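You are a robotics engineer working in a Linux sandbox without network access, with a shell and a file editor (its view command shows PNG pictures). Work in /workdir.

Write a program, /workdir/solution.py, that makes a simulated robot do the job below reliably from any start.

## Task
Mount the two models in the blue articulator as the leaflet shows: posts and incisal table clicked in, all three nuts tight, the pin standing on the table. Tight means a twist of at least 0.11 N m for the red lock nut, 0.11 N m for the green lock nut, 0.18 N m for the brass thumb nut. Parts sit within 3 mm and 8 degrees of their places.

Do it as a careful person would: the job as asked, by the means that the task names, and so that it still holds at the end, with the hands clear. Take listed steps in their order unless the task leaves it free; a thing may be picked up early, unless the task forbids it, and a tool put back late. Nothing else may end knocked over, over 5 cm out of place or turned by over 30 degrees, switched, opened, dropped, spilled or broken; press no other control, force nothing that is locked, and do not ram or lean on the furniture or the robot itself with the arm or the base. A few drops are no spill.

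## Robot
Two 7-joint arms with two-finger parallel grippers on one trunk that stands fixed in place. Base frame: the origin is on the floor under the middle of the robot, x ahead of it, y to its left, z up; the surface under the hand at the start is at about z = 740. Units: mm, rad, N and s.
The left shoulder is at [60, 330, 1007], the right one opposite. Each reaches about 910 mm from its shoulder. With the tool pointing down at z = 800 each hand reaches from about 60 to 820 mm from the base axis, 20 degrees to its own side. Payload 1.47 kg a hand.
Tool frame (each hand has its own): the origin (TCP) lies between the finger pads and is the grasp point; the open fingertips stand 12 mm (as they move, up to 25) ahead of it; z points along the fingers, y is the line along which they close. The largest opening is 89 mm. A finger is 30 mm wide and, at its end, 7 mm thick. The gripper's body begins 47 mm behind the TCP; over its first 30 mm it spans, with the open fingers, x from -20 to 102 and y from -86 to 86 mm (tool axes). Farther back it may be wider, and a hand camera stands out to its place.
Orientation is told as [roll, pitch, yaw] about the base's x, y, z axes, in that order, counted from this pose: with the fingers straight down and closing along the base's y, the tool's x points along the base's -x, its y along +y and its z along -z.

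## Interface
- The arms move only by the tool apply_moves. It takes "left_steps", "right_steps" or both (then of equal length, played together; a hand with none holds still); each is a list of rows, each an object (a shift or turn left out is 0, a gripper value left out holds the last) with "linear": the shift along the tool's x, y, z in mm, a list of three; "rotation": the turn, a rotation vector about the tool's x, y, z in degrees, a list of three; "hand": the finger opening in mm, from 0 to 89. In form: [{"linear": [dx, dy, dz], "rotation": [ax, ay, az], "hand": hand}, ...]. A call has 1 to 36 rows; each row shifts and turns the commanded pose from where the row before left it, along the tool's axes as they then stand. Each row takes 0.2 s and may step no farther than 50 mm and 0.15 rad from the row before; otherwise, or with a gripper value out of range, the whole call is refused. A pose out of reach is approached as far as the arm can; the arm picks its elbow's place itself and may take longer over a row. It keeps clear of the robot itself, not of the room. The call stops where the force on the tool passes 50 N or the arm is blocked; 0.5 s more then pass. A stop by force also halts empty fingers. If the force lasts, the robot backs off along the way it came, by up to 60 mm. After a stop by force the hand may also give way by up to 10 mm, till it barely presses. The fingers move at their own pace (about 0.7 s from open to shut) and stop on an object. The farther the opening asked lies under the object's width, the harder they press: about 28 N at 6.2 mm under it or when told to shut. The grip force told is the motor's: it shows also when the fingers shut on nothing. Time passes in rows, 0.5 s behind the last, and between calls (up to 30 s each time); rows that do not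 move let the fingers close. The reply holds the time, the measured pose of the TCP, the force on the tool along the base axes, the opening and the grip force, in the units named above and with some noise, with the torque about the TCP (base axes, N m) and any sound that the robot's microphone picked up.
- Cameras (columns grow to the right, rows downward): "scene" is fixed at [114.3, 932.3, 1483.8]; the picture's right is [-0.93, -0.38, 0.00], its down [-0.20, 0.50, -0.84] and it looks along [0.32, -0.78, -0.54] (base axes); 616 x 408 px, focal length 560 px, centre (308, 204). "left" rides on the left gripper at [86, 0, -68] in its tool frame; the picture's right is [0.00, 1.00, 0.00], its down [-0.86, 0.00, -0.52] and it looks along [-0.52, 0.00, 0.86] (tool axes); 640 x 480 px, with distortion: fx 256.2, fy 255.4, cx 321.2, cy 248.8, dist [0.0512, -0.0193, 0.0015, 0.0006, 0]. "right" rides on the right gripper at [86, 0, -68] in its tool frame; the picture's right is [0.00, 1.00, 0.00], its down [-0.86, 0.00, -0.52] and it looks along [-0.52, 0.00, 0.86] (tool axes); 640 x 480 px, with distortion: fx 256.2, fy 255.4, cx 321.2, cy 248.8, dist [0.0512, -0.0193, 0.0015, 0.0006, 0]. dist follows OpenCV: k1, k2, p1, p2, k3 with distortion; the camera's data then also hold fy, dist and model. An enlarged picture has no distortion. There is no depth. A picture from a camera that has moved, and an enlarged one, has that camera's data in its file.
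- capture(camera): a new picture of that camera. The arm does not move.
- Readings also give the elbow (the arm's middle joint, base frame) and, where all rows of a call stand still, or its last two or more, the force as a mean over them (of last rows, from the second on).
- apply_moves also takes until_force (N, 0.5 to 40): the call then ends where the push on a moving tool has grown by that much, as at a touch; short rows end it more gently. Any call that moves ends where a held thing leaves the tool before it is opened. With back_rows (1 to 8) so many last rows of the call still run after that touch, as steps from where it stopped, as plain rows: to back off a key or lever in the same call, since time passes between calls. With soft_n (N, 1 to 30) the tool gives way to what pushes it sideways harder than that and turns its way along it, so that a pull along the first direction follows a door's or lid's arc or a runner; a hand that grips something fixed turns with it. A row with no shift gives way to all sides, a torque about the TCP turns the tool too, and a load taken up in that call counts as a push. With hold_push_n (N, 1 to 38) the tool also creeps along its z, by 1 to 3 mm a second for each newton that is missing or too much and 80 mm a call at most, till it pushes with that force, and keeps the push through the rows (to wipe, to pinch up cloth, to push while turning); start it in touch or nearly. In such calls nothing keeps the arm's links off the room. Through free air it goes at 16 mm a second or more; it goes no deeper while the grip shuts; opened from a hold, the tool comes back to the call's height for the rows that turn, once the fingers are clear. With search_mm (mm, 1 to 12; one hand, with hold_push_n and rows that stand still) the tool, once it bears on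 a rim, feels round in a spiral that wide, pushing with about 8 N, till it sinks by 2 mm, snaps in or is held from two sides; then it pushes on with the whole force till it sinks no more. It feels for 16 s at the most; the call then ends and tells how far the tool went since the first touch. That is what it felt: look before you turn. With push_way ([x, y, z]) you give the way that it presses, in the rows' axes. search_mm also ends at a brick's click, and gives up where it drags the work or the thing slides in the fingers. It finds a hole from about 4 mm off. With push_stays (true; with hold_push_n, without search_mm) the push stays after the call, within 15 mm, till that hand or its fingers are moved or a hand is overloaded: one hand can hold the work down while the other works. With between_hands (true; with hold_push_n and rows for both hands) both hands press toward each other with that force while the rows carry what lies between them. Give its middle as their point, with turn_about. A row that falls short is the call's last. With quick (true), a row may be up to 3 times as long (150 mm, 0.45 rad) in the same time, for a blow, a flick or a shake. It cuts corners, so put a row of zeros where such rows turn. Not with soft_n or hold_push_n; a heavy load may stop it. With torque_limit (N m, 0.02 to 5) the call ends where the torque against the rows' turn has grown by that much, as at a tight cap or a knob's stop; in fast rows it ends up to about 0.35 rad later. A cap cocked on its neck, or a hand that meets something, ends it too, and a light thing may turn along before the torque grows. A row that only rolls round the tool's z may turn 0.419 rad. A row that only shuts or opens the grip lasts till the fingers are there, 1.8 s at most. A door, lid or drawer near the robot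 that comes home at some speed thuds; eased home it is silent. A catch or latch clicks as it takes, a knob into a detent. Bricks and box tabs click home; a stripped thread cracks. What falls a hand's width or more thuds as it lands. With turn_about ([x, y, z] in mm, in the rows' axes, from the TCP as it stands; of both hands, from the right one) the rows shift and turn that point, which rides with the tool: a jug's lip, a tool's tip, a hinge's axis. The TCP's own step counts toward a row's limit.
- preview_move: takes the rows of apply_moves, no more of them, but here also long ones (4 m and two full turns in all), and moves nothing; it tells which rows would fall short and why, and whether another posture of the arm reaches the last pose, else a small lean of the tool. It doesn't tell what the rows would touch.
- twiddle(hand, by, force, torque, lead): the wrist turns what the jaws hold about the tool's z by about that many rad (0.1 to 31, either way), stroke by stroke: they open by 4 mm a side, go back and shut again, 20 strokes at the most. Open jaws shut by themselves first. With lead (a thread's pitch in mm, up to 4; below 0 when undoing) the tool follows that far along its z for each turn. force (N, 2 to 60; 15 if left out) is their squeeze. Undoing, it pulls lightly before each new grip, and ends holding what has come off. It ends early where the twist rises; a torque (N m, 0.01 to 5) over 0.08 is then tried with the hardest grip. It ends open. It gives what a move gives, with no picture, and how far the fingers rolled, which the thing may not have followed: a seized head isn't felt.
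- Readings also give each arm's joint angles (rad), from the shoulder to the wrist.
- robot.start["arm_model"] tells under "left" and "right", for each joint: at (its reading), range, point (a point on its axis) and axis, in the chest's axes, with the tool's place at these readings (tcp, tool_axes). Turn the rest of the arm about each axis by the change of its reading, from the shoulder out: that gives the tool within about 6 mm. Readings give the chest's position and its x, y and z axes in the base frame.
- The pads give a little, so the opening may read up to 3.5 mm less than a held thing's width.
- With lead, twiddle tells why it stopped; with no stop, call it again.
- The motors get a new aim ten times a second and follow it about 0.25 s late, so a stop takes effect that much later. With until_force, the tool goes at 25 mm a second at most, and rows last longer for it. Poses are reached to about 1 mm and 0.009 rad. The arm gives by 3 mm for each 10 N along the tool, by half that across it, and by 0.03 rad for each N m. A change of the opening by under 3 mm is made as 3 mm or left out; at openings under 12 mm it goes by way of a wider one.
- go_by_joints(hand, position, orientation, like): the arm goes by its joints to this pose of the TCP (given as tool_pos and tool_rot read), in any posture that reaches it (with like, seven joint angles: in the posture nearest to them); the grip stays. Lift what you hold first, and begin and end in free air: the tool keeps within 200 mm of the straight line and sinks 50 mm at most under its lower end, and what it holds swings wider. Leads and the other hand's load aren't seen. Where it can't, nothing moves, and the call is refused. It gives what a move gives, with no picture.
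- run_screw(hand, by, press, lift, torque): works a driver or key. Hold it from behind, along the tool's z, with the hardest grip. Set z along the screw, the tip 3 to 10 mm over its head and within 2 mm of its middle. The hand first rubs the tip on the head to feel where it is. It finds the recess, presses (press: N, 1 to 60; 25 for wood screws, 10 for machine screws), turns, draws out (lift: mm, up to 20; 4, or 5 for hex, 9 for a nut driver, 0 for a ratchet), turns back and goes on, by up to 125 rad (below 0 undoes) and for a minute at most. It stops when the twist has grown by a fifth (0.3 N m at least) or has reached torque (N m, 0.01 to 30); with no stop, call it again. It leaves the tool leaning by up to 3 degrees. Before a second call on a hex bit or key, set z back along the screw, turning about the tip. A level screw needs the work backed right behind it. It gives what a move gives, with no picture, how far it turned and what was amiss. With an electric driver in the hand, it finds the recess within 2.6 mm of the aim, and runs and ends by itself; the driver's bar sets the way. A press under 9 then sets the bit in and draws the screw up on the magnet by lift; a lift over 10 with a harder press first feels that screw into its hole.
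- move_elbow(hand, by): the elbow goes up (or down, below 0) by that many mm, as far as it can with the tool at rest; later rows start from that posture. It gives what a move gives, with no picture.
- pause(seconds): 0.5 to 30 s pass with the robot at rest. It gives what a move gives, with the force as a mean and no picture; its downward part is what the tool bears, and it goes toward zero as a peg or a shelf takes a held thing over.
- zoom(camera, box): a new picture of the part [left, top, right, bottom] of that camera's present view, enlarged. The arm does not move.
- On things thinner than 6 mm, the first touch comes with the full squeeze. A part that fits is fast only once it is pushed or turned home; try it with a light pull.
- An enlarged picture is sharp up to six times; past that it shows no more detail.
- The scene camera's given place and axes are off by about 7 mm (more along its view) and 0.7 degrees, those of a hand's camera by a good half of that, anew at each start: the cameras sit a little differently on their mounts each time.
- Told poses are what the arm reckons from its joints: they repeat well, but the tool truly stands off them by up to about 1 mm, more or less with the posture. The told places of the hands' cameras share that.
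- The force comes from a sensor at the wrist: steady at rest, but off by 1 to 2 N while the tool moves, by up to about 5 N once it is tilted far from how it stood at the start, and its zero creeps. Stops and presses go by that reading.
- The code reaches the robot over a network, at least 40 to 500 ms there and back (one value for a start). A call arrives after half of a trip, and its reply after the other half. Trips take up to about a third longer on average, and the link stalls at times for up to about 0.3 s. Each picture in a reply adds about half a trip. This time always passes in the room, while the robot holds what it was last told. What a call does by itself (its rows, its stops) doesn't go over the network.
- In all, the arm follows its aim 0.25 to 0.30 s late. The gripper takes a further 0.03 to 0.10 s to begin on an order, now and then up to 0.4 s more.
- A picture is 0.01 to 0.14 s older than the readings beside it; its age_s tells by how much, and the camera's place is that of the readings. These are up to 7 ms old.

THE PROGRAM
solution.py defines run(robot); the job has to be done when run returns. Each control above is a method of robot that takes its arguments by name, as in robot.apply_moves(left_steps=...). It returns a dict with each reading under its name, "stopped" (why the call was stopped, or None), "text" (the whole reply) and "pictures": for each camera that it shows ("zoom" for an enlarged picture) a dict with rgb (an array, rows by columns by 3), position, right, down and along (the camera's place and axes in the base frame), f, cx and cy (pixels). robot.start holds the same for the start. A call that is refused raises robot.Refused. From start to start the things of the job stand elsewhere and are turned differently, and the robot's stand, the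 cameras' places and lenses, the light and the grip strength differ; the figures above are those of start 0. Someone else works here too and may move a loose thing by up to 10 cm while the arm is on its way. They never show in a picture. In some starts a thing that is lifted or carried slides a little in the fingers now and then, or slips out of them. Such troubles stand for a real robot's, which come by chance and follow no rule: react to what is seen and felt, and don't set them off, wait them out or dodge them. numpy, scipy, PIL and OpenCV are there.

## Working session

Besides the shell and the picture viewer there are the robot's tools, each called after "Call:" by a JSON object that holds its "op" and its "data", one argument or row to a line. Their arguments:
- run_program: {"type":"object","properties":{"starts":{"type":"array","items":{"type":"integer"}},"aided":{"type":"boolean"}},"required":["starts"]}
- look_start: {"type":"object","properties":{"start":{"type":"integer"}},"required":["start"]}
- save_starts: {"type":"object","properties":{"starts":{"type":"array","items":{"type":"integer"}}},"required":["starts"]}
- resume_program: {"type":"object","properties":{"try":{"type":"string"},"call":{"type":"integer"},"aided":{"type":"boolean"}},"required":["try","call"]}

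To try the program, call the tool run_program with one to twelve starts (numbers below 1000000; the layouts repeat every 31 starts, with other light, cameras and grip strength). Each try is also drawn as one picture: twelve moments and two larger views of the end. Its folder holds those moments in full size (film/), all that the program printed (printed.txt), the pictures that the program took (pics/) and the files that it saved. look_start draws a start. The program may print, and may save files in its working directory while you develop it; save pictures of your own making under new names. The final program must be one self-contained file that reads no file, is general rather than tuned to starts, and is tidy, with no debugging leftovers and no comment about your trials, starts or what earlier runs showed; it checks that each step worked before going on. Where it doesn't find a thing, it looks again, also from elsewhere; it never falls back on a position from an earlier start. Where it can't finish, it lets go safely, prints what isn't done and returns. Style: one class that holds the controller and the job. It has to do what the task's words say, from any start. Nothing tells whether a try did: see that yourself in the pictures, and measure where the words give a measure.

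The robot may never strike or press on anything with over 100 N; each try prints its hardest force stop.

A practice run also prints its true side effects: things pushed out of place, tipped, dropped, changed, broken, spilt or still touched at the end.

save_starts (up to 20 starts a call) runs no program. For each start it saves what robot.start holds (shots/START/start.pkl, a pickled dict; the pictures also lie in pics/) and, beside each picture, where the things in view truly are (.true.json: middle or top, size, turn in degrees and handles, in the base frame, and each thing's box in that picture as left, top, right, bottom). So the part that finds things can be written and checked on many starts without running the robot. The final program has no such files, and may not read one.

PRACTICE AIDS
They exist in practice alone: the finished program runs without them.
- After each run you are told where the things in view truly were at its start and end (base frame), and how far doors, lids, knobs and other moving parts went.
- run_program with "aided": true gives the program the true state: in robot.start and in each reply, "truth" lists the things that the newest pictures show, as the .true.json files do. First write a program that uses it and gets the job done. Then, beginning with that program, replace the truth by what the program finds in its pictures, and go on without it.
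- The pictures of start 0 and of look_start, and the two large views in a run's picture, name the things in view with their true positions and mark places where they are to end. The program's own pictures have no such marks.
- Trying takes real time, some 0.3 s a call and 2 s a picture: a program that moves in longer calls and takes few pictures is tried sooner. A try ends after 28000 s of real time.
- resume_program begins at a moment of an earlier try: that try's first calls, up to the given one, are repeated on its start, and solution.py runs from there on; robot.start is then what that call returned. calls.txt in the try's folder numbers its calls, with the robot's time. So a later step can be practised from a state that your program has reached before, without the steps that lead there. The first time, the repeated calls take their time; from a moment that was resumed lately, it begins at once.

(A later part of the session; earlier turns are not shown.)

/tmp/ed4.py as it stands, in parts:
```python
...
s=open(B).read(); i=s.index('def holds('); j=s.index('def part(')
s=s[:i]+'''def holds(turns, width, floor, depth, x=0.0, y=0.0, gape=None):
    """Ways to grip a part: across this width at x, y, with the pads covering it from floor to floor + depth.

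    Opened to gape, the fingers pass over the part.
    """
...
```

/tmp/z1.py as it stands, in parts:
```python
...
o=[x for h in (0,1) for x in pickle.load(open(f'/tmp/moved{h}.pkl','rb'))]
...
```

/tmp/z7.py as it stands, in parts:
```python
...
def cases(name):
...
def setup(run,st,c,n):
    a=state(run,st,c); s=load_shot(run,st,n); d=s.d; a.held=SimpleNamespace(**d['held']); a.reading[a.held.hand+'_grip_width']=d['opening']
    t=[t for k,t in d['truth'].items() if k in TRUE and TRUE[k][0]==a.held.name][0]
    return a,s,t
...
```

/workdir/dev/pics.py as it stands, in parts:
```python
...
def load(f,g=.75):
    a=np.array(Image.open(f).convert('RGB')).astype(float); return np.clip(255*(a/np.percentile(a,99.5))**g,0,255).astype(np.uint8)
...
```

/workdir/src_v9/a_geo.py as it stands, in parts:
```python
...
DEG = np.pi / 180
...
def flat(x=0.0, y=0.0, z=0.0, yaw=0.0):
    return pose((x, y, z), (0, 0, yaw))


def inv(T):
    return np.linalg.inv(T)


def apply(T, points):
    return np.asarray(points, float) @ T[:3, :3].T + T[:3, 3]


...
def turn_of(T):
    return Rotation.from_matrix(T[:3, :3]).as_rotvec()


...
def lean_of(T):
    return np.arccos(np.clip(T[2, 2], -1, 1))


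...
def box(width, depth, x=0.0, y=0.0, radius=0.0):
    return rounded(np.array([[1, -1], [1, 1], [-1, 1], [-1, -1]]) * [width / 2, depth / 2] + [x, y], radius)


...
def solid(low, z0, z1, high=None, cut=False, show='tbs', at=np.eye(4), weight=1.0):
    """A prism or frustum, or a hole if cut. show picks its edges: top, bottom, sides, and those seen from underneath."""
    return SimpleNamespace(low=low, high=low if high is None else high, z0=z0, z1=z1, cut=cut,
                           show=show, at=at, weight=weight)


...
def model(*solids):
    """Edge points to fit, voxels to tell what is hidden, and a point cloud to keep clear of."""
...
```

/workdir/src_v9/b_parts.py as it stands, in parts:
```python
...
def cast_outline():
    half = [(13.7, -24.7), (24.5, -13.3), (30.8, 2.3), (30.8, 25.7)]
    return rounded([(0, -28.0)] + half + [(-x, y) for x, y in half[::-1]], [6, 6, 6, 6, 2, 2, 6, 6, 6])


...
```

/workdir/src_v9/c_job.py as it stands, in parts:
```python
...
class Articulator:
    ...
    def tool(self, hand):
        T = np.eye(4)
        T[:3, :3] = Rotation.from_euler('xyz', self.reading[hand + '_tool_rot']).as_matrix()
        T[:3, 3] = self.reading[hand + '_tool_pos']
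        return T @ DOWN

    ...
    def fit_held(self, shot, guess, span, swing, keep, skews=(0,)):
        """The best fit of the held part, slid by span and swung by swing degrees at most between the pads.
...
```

View /tmp/m.png

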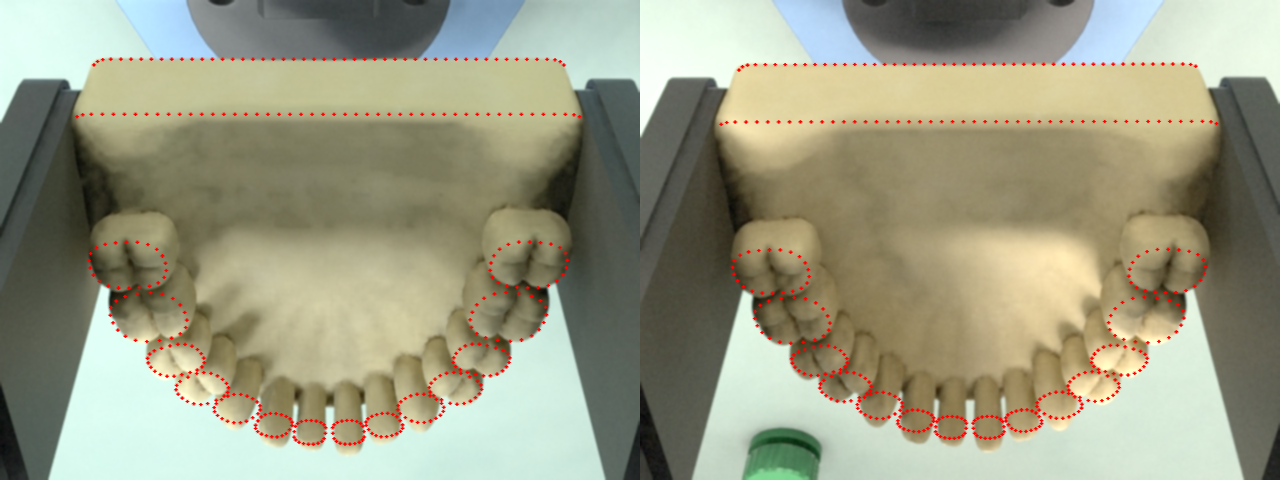

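```bash
cd /workdir && export OMP_NUM_THREADS=1; cat > /tmp/z10.py <<'E'
import sys; sys.path.insert(0,'/tmp')
from z7 import *
def lower(rise,top=11.1,back=0):
    row = [(2.6, -20.5, 4.2, 5.3, 5), (7.4, -18.9, 4.6, 5.1, 25), (12.1, -15.3, 5.5, 6.0, 45),
           (16.4, -11.1, 5.8, 6.7, 55), (19.3, -5.4, 5.6, 7.1, 68), (21.9, 2.7, 8.7, 9.1, 78),(23.4, 11.8, 7.6, 8.9, 85)]
    t=[solid(box(w, d, radius=0.42 * min(w, d)), 11.1, 21.7+back+rise*(y<-12), show='t', weight=0.3, at=flat(side * x, y, 0, side * turn * DEG)) for x, y, w, d, turn in row for side in (-1, 1)]
    return model(solid(cast_outline(), 0, top), *t)
V=eval(sys.argv[2]); M=[lower(*v) for v in V]; out=[]
for key in list(cases('lower model'))[int(sys.argv[1])::2]:
    try: a,s,t=setup(*key)
    except Exception as e: continue
    g=s.tool@a.held.pose; row=[]
    for m in M:
        a.parts['lower model'].model=m
        near=a.fit_held(s,g,6,12,3); far=a.fit_held(s,a.fit_held(s,g,21,27,6)[1],5,12,3); _,T,sc=far if far[0]>1.1*near[0] else near
        row.append((sc,turn_of(inv(g)@T)[0]/DEG-max(0,(t.get('tilt') or 0)-lean_of(g)/DEG),np.linalg.norm(apply(T,(0,-1,11.5))-t['centre']),T[2,3]+11.5-t['centre'][2],a.held.hold.turn/DEG))
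    out.append(row)
pickle.dump((V,out),open(f'/tmp/lv{sys.argv[1]}.pkl','wb'))
E
cat > /tmp/z11.py <<'E'
import pickle,numpy as np
V,a=pickle.load(open('/tmp/lv0.pkl','rb')); o=np.array(a+pickle.load(open('/tmp/lv1.pkl','rb'))[1])
for k,v in enumerate(V):
    for turn in (270,90):
        x=o[o[:,k,4].round()==turn,k]; print(v,turn,len(x),'score',np.median(x[:,0]).round(2),'swing err',np.percentile(x[:,1],[0,10,50,90,100]).round(1),'pos err',np.percentile(x[:,2],[50,90,100]).round(1),'>3deg',(abs(x[:,1])>3).sum())
E
V='[(0,),(1,),(1.8,),(1.2,11.6)]'; time (timeout 560 python3 /tmp/z10.py 0 "$V" & timeout 560 python3 /tmp/z10.py 1 "$V"; wait); python3 /tmp/z11.py
```

```text
(0,) 270 61 score 0.5 swing err [-3.4  0.1  1.4  3.8  5.6] pos err [0.8 1.5 3. ] >3deg 21
(0,) 90 14 score 0.48 swing err [-1.8 -1.6 -1.  -0.8 -0.8] pos err [0.8 1.1 1.4] >3deg 0
(1,) 270 61 score 0.5 swing err [-0.9  0.2  1.5  4.   5.3] pos err [0.8 1.8 3. ] >3deg 20
(1,) 90 14 score 0.47 swing err [-1.9 -1.5 -1.  -0.8 -0.7] pos err [0.9 1.  1.3] >3deg 0
(1.8,) 270 61 score 0.5 swing err [-4.   0.7  2.2  4.3  5.9] pos err [0.8 1.6 3. ] >3deg 22
(1.8,) 90 14 score 0.47 swing err [-1.9 -1.4 -1.  -0.8 -0.8] pos err [0.8 1.2 1.4] >3deg 0
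(1.2, 11.6) 270 61 score 0.52 swing err [-1.6 -0.3  1.5  2.4  2.9] pos err [0.8 1.3 2. ] >3deg 0
(1.2, 11.6) 90 14 score 0.44 swing err [-2.8 -2.6 -1.9 -1.1 -0.9] pos err [1.  1.4 1.6] >3deg 0
real	2m44.539s
user	5m7.761s
sys	0m13.251s
```

```bash
cd /workdir && ls && diff -rq src src_v9; wc -l src/*.py solution_v9.py; cat build.sh; cat /tmp/z10.py; echo ------; cat /tmp/z11.py
```

```text
__pycache__
build.sh
dev
pics
runs
shots
solution.py
solution_v5.py
solution_v6.py
solution_v8.py
solution_v9.py
src
src_v1
src_v2
src_v3
src_v4
src_v5
src_v6
src_v7
src_v8
src_v9
start0
tools_layout.py
   483 src/a_geo.py
   247 src/b_parts.py
   987 src/c_job.py
   142 src/d_dev.py
     4 src/e_run.py
  1721 solution_v9.py
  3584 total
#!/bin/bash
# usage: build.sh [experiment.py]
cd /workdir
if [ -n "$1" ]; then cat src/a_geo.py src/b_parts.py src/c_*.py src/d_dev.py "$1" > solution.py; else cat src/a_geo.py src/b_parts.py src/c_*.py src/e_run.py > solution.py; fi
python3 -m py_compile solution.py
import sys; sys.path.insert(0,'/tmp')
from z7 import *
def lower(rise,top=11.1,back=0):
    row = [(2.6, -20.5, 4.2, 5.3, 5), (7.4, -18.9, 4.6, 5.1, 25), (12.1, -15.3, 5.5, 6.0, 45),
           (16.4, -11.1, 5.8, 6.7, 55), (19.3, -5.4, 5.6, 7.1, 68), (21.9, 2.7, 8.7, 9.1, 78),(23.4, 11.8, 7.6, 8.9, 85)]
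    t=[solid(box(w, d, radius=0.42 * min(w, d)), 11.1, 21.7+back+rise*(y<-12), show='t', weight=0.3, at=flat(side * x, y, 0, side * turn * DEG)) for x, y, w, d, turn in row for side in (-1, 1)]
    return model(solid(cast_outline(), 0, top), *t)
V=eval(sys.argv[2]); M=[lower(*v) for v in V]; out=[]
for key in list(cases('lower model'))[int(sys.argv[1])::2]:
    try: a,s,t=setup(*key)
    except Exception as e: continue
    g=s.tool@a.held.pose; row=[]
    for m in M:
        a.parts['lower model'].model=m
        near=a.fit_held(s,g,6,12,3); far=a.fit_held(s,a.fit_held(s,g,21,27,6)[1],5,12,3); _,T,sc=far if far[0]>1.1*near[0] else near
        row.append((sc,turn_of(inv(g)@T)[0]/DEG-max(0,(t.get('tilt') or 0)-lean_of(g)/DEG),np.linalg.norm(apply(T,(0,-1,11.5))-t['centre']),T[2,3]+11.5-t['centre'][2],a.held.hold.turn/DEG))
    out.append(row)
pickle.dump((V,out),open(f'/tmp/lv{sys.argv[1]}.pkl','wb'))
------
import pickle,numpy as np
V,a=pickle.load(open('/tmp/lv0.pkl','rb')); o=np.array(a+pickle.load(open('/tmp/lv1.pkl','rb'))[1])
for k,v in enumerate(V):
    for turn in (270,90):
        x=o[o[:,k,4].round()==turn,k]; print(v,turn,len(x),'score',np.median(x[:,0]).round(2),'swing err',np.percentile(x[:,1],[0,10,50,90,100]).round(1),'pos err',np.percentile(x[:,2],[50,90,100]).round(1),'>3deg',(abs(x[:,1])>3).sum())
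```

```bash
cd /workdir && cat src/b_parts.py
```

```text
# ---------------------------------------------------------------- the parts
# Each part's origin lies under its axis or key, y points to the articulator's back, z up.

def frame_model():
    solids = [solid(mirrored([(17.2, -78.7), (35.4, -21.9), (60.8, 35.1), (60.8, 65.75)], [5.9] * 4), 0, 12, show='ts'),
              solid(box(11.9, 11.9, 0, -62), 12, 18, box(9.8, 9.8, 0, -62))]
    for side in (-1, 1):
        solids += [solid(box(22.8, 22.8, 46 * side, 50, 2.9), 12, 20.9),
                   solid(box(14.7, 14.7, 46 * side, 50), 4, 20.9, cut=True, show='t'),
                   solid(circle(2.75, 19 * side, 0, 16), 12, 15, show='sb'),
                   solid(circle(2.75, 19 * side, 0, 16), 15, 17.1, circle(1.45, 19 * side, 0, 16), show='t')]
    return model(*solids)


def key(z):
    return solid(box(23.8, 9.8), z, z + 4.4, box(20.9, 6.9), weight=1.5)


def cast_outline():
    half = [(13.7, -24.7), (24.5, -13.3), (30.8, 2.3), (30.8, 25.7)]
    return rounded([(0, -28.0)] + half + [(-x, y) for x, y in half[::-1]], [6, 6, 6, 6, 2, 2, 6, 6, 6])


def teeth(z0, z1, show):
    row = [(2.6, -20.5, 4.2, 5.3, 5), (7.4, -18.9, 4.6, 5.1, 25), (12.1, -15.3, 5.5, 6.0, 45),
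           (16.4, -11.1, 5.8, 6.7, 55), (19.3, -5.4, 5.6, 7.1, 68), (21.9, 2.7, 8.7, 9.1, 78),
           (23.4, 11.8, 7.6, 8.9, 85)]
    return [solid(box(w, d, radius=0.42 * min(w, d)), z0, z1, show=show, weight=0.3,
                  at=flat(side * x, y, 0, side * turn * DEG)) for x, y, w, d, turn in row for side in (-1, 1)]


def arch_band(half_width):
    half = np.array([(8.4, -18.6), (15.45, -12.3), (20.65, -2), (23.2, 10), (24, 20.15)])
    line = np.r_[half[::-1] * [-1, 1], [(0, -20.6)], half]
    s = np.r_[0, np.cumsum(np.linalg.norm(np.diff(line, axis=0), axis=1))]
    curve, t = CubicSpline(s, line), np.linspace(0, s[-1], 45)
    out = half_width * unit(curve(t, 1))[:, ::-1] * [1, -1]
    return np.r_[curve(t) + out, (curve(t) - out)[::-1]]


def arm_model():
    outline = mirrored([(11.5, -72), (16.9, -19.4), (16.9, 18.65), (33.9, 42.85), (33.9, 54.9)], [4, 0, 0, 4, 4])
    axles = [solid(circle(4, corners=24), 33.9, 55.8, show='ts', at=pose((0, 49.8, 4), (0, side * np.pi / 2, 0)),
                   weight=0.5) for side in (-1, 1)]
    return model(solid(outline, 0, 8, show='tsu'), solid(box(13, 13), 0, 8, cut=True, show='tu'),
                 solid(circle(8, 0, -62, 28), 8, 16.2), solid(circle(4.9, 0, -62, 20), 8, 16.2, cut=True, show='t'),
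                 solid(circle(3.4, 0, -62, 20), 0, 8, cut=True, show='u'), *axles)


def stud(radius, z0, z1, y=0.0):
    return [solid(circle(radius, 0, y, 20), z0, z1 - 1.7, show='bs'),
            solid(circle(radius, 0, y, 20), z1 - 1.7, z1, circle(radius - 1, 0, y, 20), show='t')]


def post_model():
    return model(solid(box(13.7, 13.7), 0, 62.2, show='bs'), solid(box(13.8, 25.7, 0, 3.1), 62.2, 72.5, show='bs'),
                 solid(box(13.8, 5.2, 0, -7.15), 72.5, 81.8, box(13.8, 4, 0, -7.1)),
                 solid(box(13.8, 11.4, 0, 10.25), 72.5, 81.8, box(13.8, 10, 0, 10.2)), *stud(2.5, 81.8, 94, 10.2))


def nut_model(radius, bore):
    return model(solid(circle(radius), 0, 3, show='bs'), solid(circle(radius - 1.5), 3, 5, show=''),
                 solid(circle(radius - 0.1), 5, 14, show='s'), solid(circle(radius - 0.65), 13, 14.2, show='t'),
                 solid(circle(bore, corners=20), 0, 14.2, cut=True, show='t', weight=2),
                 solid(circle(bore + 0.4, corners=20), 0, 0.5, cut=True, show='b', weight=2))


def holds(turns, width, floor, depth, x=0.0, y=0.0, gape=None):
    """Ways to grip a part: across this width at x, y, with the pads covering it from floor to floor + depth.

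    Opened to gape, the fingers pass over the part.
    """
    return [SimpleNamespace(turn=turn * DEG, width=width, floor=floor, depth=depth, middle=(x, y, floor + depth / 2),
                            gape=gape or width + 8) for turn in turns]


def part(shape, fold, colour, seat=None, grips=(), spare=(), entry=9, snug=None, tilt=16, rest=0.0, doubt=0.0):
    """A part looks the same at fold turns (0: any), and belongs at seat in the frame.

    It is set in with one of its grips, the hand leaning by tilt degrees at most; spare grips serve to move it about.
    On its way in it may touch from the height entry on, and has little play from snug on.
    Until it is fastened it stands rest above its seat, give or take the doubt. Of a tall part only the head is coloured.
    """
    tall = bool(shape.high[2] > 60)
    return SimpleNamespace(model=shape, fold=fold, colour=colour, seat=seat, grips=list(grips), spare=list(spare),
                           entry=entry, snug=snug or entry, tilt=tilt, rest=rest, doubt=doubt, tall=tall,
                           head=shape.cloud[(shape.cloud[:, 2] > 62 * tall) & (shape.cloud[:, 2] < 86)].mean(0))


def make_parts():
    anyhow, across, along = range(0, 360, 15), (90, 270), (0, 180)
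    post, lock_nut = post_model(), nut_model(12.4, 2.86)
    black = model(solid(circle(26), 0, 7.9), key(7.9),
                  *(solid(circle(3.4, x, 0, 20), 0, 7.9, cut=True, show='t', weight=1.5) for x in (-19, 19)))
    white = model(solid(circle(26), 0, 8), solid(box(12, 12), 8, 14.5, box(10, 10), weight=1.5), *stud(3, 14.5, 30.1))
    table = model(solid(box(27.8, 27.8, radius=3.8), 0, 14.9), solid(box(12.4, 12.4), 0, 6.5, cut=True, show='u'))
    record = model(solid(arch_band(8), 0, 8.2), solid(arch_band(4.75), 5.7, 8.2, arch_band(6.25), cut=True, show='tb',
                                                      weight=0.4))
    pin = model(solid(circle(1, corners=20), 0, 5, circle(3, corners=20), show='s'),
                solid(circle(3, corners=20), 5, 72.4, show='s'), solid(circle(6.9, corners=28), 72.4, 85.7, weight=2.5))
    sockets = [h for x in (-46, 46) for h in holds(across + along, 22.8, 13.5, 7.4, x, 50)]
    posts = [h for x in (-46, 46) for h in holds(across, 13.8, 40, 20, x, 50)]
    stem, knurl = holds(across, 13.8, 47, 30, y=1), holds(anyhow, 24.8, 4, 10)
    shaft = [h for z in (0, 28) for h in holds(across, 13.7, z, 28) + holds(along, 13.7, z, 28, gape=40)]
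    shaft += holds(along, 25.7, 62, 16, y=3.1)
    front = holds((0, 30, 150, 180, 210, 330), 16, 9.3, 6.9, y=-62) + holds(across, 29, 1.3, 6.7, y=-52)
    corners = holds((40, 220), 63, 1.3, 7, -7.5, -1.5) + holds((140, 320), 63, 1.3, 7, 7.5, -1.5)
    return {
        'frame': part(frame_model(), 1, 'blue', grips=posts, spare=sockets),
        'rack': part(model(solid(box(140, 44, radius=4), 0, 24.1, show='ts')), 2, 'white'),
        'black plate': part(black, 2, 'black', flat(z=12), holds(anyhow, 52, 1.5, 6.5)),
        'incisal table': part(table, 4, 'black', flat(0, -62, 12), holds(across + along, 27.8, 2.5, 12), entry=10,
                              rest=1),
        'lower model': part(model(solid(cast_outline(), 0, 11.1), *teeth(11.1, 21.7, 't')), 1, 'yellow', flat(z=20.5),
                            holds(across, 61.6, 1.5, 9.5, y=11), holds(along, 53, 1.5, 9.5, y=-0.9)),
        'bite record': part(record, 1, 'purple', flat(z=40.3), holds(across, 63.5, 1.3, 7, y=11), corners),
        'upper model': part(model(solid(cast_outline(), 12.5, 23.2), key(23.2), *teeth(0, 12.5, '')), 1, 'mint',
                            flat(z=45.7), holds(across, 61.6, 12, 11, y=11), holds(along, 53, 12, 11, y=-0.9)),
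        'white plate': part(white, 4, 'white', flat(z=69.1), holds(anyhow, 52, 1.5, 6.5),
                            holds(anyhow[::2], 6, 16, 12, gape=18), tilt=0),
        'green post': part(post, 1, 'green', flat(46, 50, 4), stem, shaft, entry=24, tilt=40, rest=1.8, doubt=7.5),
        'red post': part(post, 1, 'red', flat(-46, 50, 4), stem, shaft, entry=24, tilt=40, rest=1.8, doubt=7.5),
        'upper arm': part(arm_model(), 1, 'blue', flat(z=76.5), holds(across, 33.8, 1.3, 6.7, y=3),
                          front, entry=27, snug=11, rest=0.4),
        'green nut': part(lock_nut, 0, 'green', flat(46, 60.2, 85.8), knurl, entry=18, tilt=0, rest=4.7, doubt=3),
        'red nut': part(lock_nut, 0, 'red', flat(-46, 60.2, 85.8), knurl, entry=18, tilt=0, rest=4.7, doubt=3),
        'brass nut': part(nut_model(13.9, 3.37), 0, 'yellow', flat(z=84.5), holds(anyhow, 27.8, 4, 10), entry=20, tilt=0,
                          rest=6.3, doubt=3),
        'pin': part(pin, 0, 'black', flat(0, -62, 27), holds(anyhow, 13.8, 71.5, 14),
                    [h for z in (8, 34) for h in holds(anyhow, 6, z, 24, gape=22)], entry=72, tilt=40, rest=0.4),
    }


ORDER = ('black plate', 'incisal table', 'lower model', 'bite record', 'upper model', 'white plate', 'green post',
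         'red post', 'upper arm', 'green nut', 'red nut', 'brass nut', 'pin')
STACK = ('black plate', 'lower model', 'bite record', 'upper model', 'white plate', 'upper arm')
POSTS = ('green post', 'red post')
RACKED = {'green post': flat(-52, 0, 6.4), 'red post': flat(0, 0, 6.4), 'pin': flat(48, 0, 6.4)}
MOUTH = model(solid(box(15, 15), 16.7, 17.7))  # of a post's hole in the rack, which looks like a black thing
BASES = {'upper arm': 'white plate', 'green nut': 'green post', 'red nut': 'red post', 'brass nut': 'white plate',
         'pin': 'upper arm'}
CLICKS = {'incisal table': 14.9, 'green post': 81.8, 'red post': 81.8}  # the height of the face to press on
THREADS = {'green nut': (0.8, 0.2), 'red nut': (0.8, 0.2), 'brass nut': (1.0, 0.27)}  # pitch, and twist in N m


# ---------------------------------------------------------------- the hands

SIDE = {'left': 1, 'right': -1}
DOWN = np.diag([-1.0, 1, -1, 1])
PLAIN_POSTURE = [-0.45, -0.1, 0, 2.1, 0, 1.15, -1.5]
MOUNT = np.array([[0, -0.8563, -0.5165, 86], [1, 0, 0, 0], [0, -0.5165, 0.8563, -68], [0, 0, 0, 1.0]])


def tool_pose(position, yaw, tilt=0.0):
    """Fingers down, then tilted toward the camera's side; at yaw 0 that side faces the robot."""
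    return flat(*position, yaw) @ pose(turn=(0, tilt, 0)) @ DOWN


def fingertip(opening):
    """How far the fingertips stand ahead of the TCP; they swing on 55 mm links."""
    return np.sqrt(55 ** 2 - (opening / 2 - 9) ** 2) - 30


def hand_boxes(opening):
    """Fingers, knuckles, body, camera and wrist, as low and high corners for the tool's half with y > 0."""
    tip, y = fingertip(opening), opening / 2
    return np.array([[(-15, y, tip - 19), (15, y + 7, tip)],
                     [(-16, y, tip - 42), (16, y + 13, tip - 19)],
                     [(-18, y, tip - 55), (18, y + 25, tip - 42)],
                     [(-20, 0, -110), (20, y + 42, tip - 55)],
                     [(55, 0, -125), (110, 25, -47)],
                     [(-48, 0, -300), (48, 55, -77)]])


@cache
def finger_model(opening):
    return model(*(solid(box(high[0] - low[0], high[1] - low[1] + 1, 0, side * (low[1] + high[1]) / 2),
                         low[2], high[2] + 0.5) for low, high in hand_boxes(opening)[:3] for side in (-1, 1)))


def hand_clearance(T, opening, cloud):
    local = apply(inv(T), cloud[(np.abs(cloud[:, :2] - apply(T, (0, 0, -135))[:2]) < 190).all(1)])
    local[:, 1] = np.abs(local[:, 1])
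    low, high = hand_boxes(opening).transpose(1, 0, 2)[:, :, None]
    outside = np.maximum(np.maximum(low - local, local - high), 0)
    return np.sqrt((outside ** 2).sum(2).min(initial=1e4))


def heights(T, opening):
    """How far the fingers' rounded ends, and the rest of the hand, stand over the table."""
    low, high = hand_boxes(opening).transpose(1, 0, 2)
    low[:, 1] = -high[:, 1]
    lowest = np.minimum(low * T[2, :3], high * T[2, :3]).sum(1) + T[2, 3] - TABLE
    return lowest[0] + 3 * (abs(T[2, 0]) + abs(T[2, 2]) - 1), lowest[1:].min()


def grasp(hold, tilt):
    """The tool's pose in a part's frame; on a low part the fingers' lowest corner is at the hold's floor."""
    aside = min(10.0, 30 * tilt) if hold.depth < 13 else 0.0
    anchor = (-aside, 0, fingertip(hold.width) - hold.depth / 2)
    T = tool_pose(hold.middle, hold.turn, tilt) @ pose(-np.array(anchor))
    lowest = apply(T, [(x, 0, fingertip(hold.width) - 3) for x in (-12, 12)])[:, 2].min() - 3
    return raised(T, hold.floor - lowest) if hold.depth < 13 else T


def grasps(grips, tilt):
    return [(hold, grasp(hold, lean * DEG)) for lean in range(0, tilt + 1, 4) for hold in grips]


def pinches(hold, source, asides=(0,)):
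    """Grasps from all sides for a part that lies at source, with the fingers just clear of the table.

    A narrow part may also be taken a little askew. With asides, the part lies that far off the pads' middle.
    """
    tip, found = fingertip(hold.width), []
    for tilt, skew, aside in product(range(-180, 180, 6), (0, -9, 9) if hold.width < 26 else (0,), asides):
        T = source @ tool_pose(hold.middle, hold.turn, tilt * DEG) @ pose(turn=(skew * DEG, 0, 0))
        if lean_of(T @ DOWN) < 75 * DEG:
            T = T @ pose((aside or np.clip(20 * T[2, 0], -7, 7), 0, 9 - tip))
            T = raised(T, max(0.0, 1 - heights(T, hold.width + 11)[0]))
            x, _, z = apply(inv(T) @ source, hold.middle)
            found += [(hold, inv(source) @ T)] * int(abs(x) < 13 and z < tip - 1.5)
    return found


def squared(hold, G):
    """The grasp G, once the fingers have turned the part square to their pads."""
    return about(G, hold.middle, np.cross(G[:3, 1], flat(yaw=hold.turn)[:3, 1]))


def landings(p, hold, spots):
    """Poses in which a held part touches the table at the spots, upright or tipped about the closing line."""
    axis, found, stands = flat(yaw=hold.turn)[:3, 1], [], p.fold or not p.tall
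    tips = (60, 75, 90) if p.tall else range(8, 181, 8)
    for angle in [0] * bool(stands) + [way * tip for tip in tips for way in (-1, 1)]:
        T = pose(turn=axis * angle * DEG) @ pose(-p.model.middle)
        found += [spot @ raised(T, -apply(T, p.model.corners)[:, 2].min()) for spot in spots]
    return found


def drawback(p, T):
    """What speaks against letting go of a part in this pose: a squat one drops onto its base unless it leans far."""
    lean = lean_of(T) / DEG
    if p.tall:
        return 0.0 if lean < 5 else 250 + abs(lean - 90)
    return 0.8 * lean + 100 * np.clip((lean - 58) / 15, 0, 2)
```

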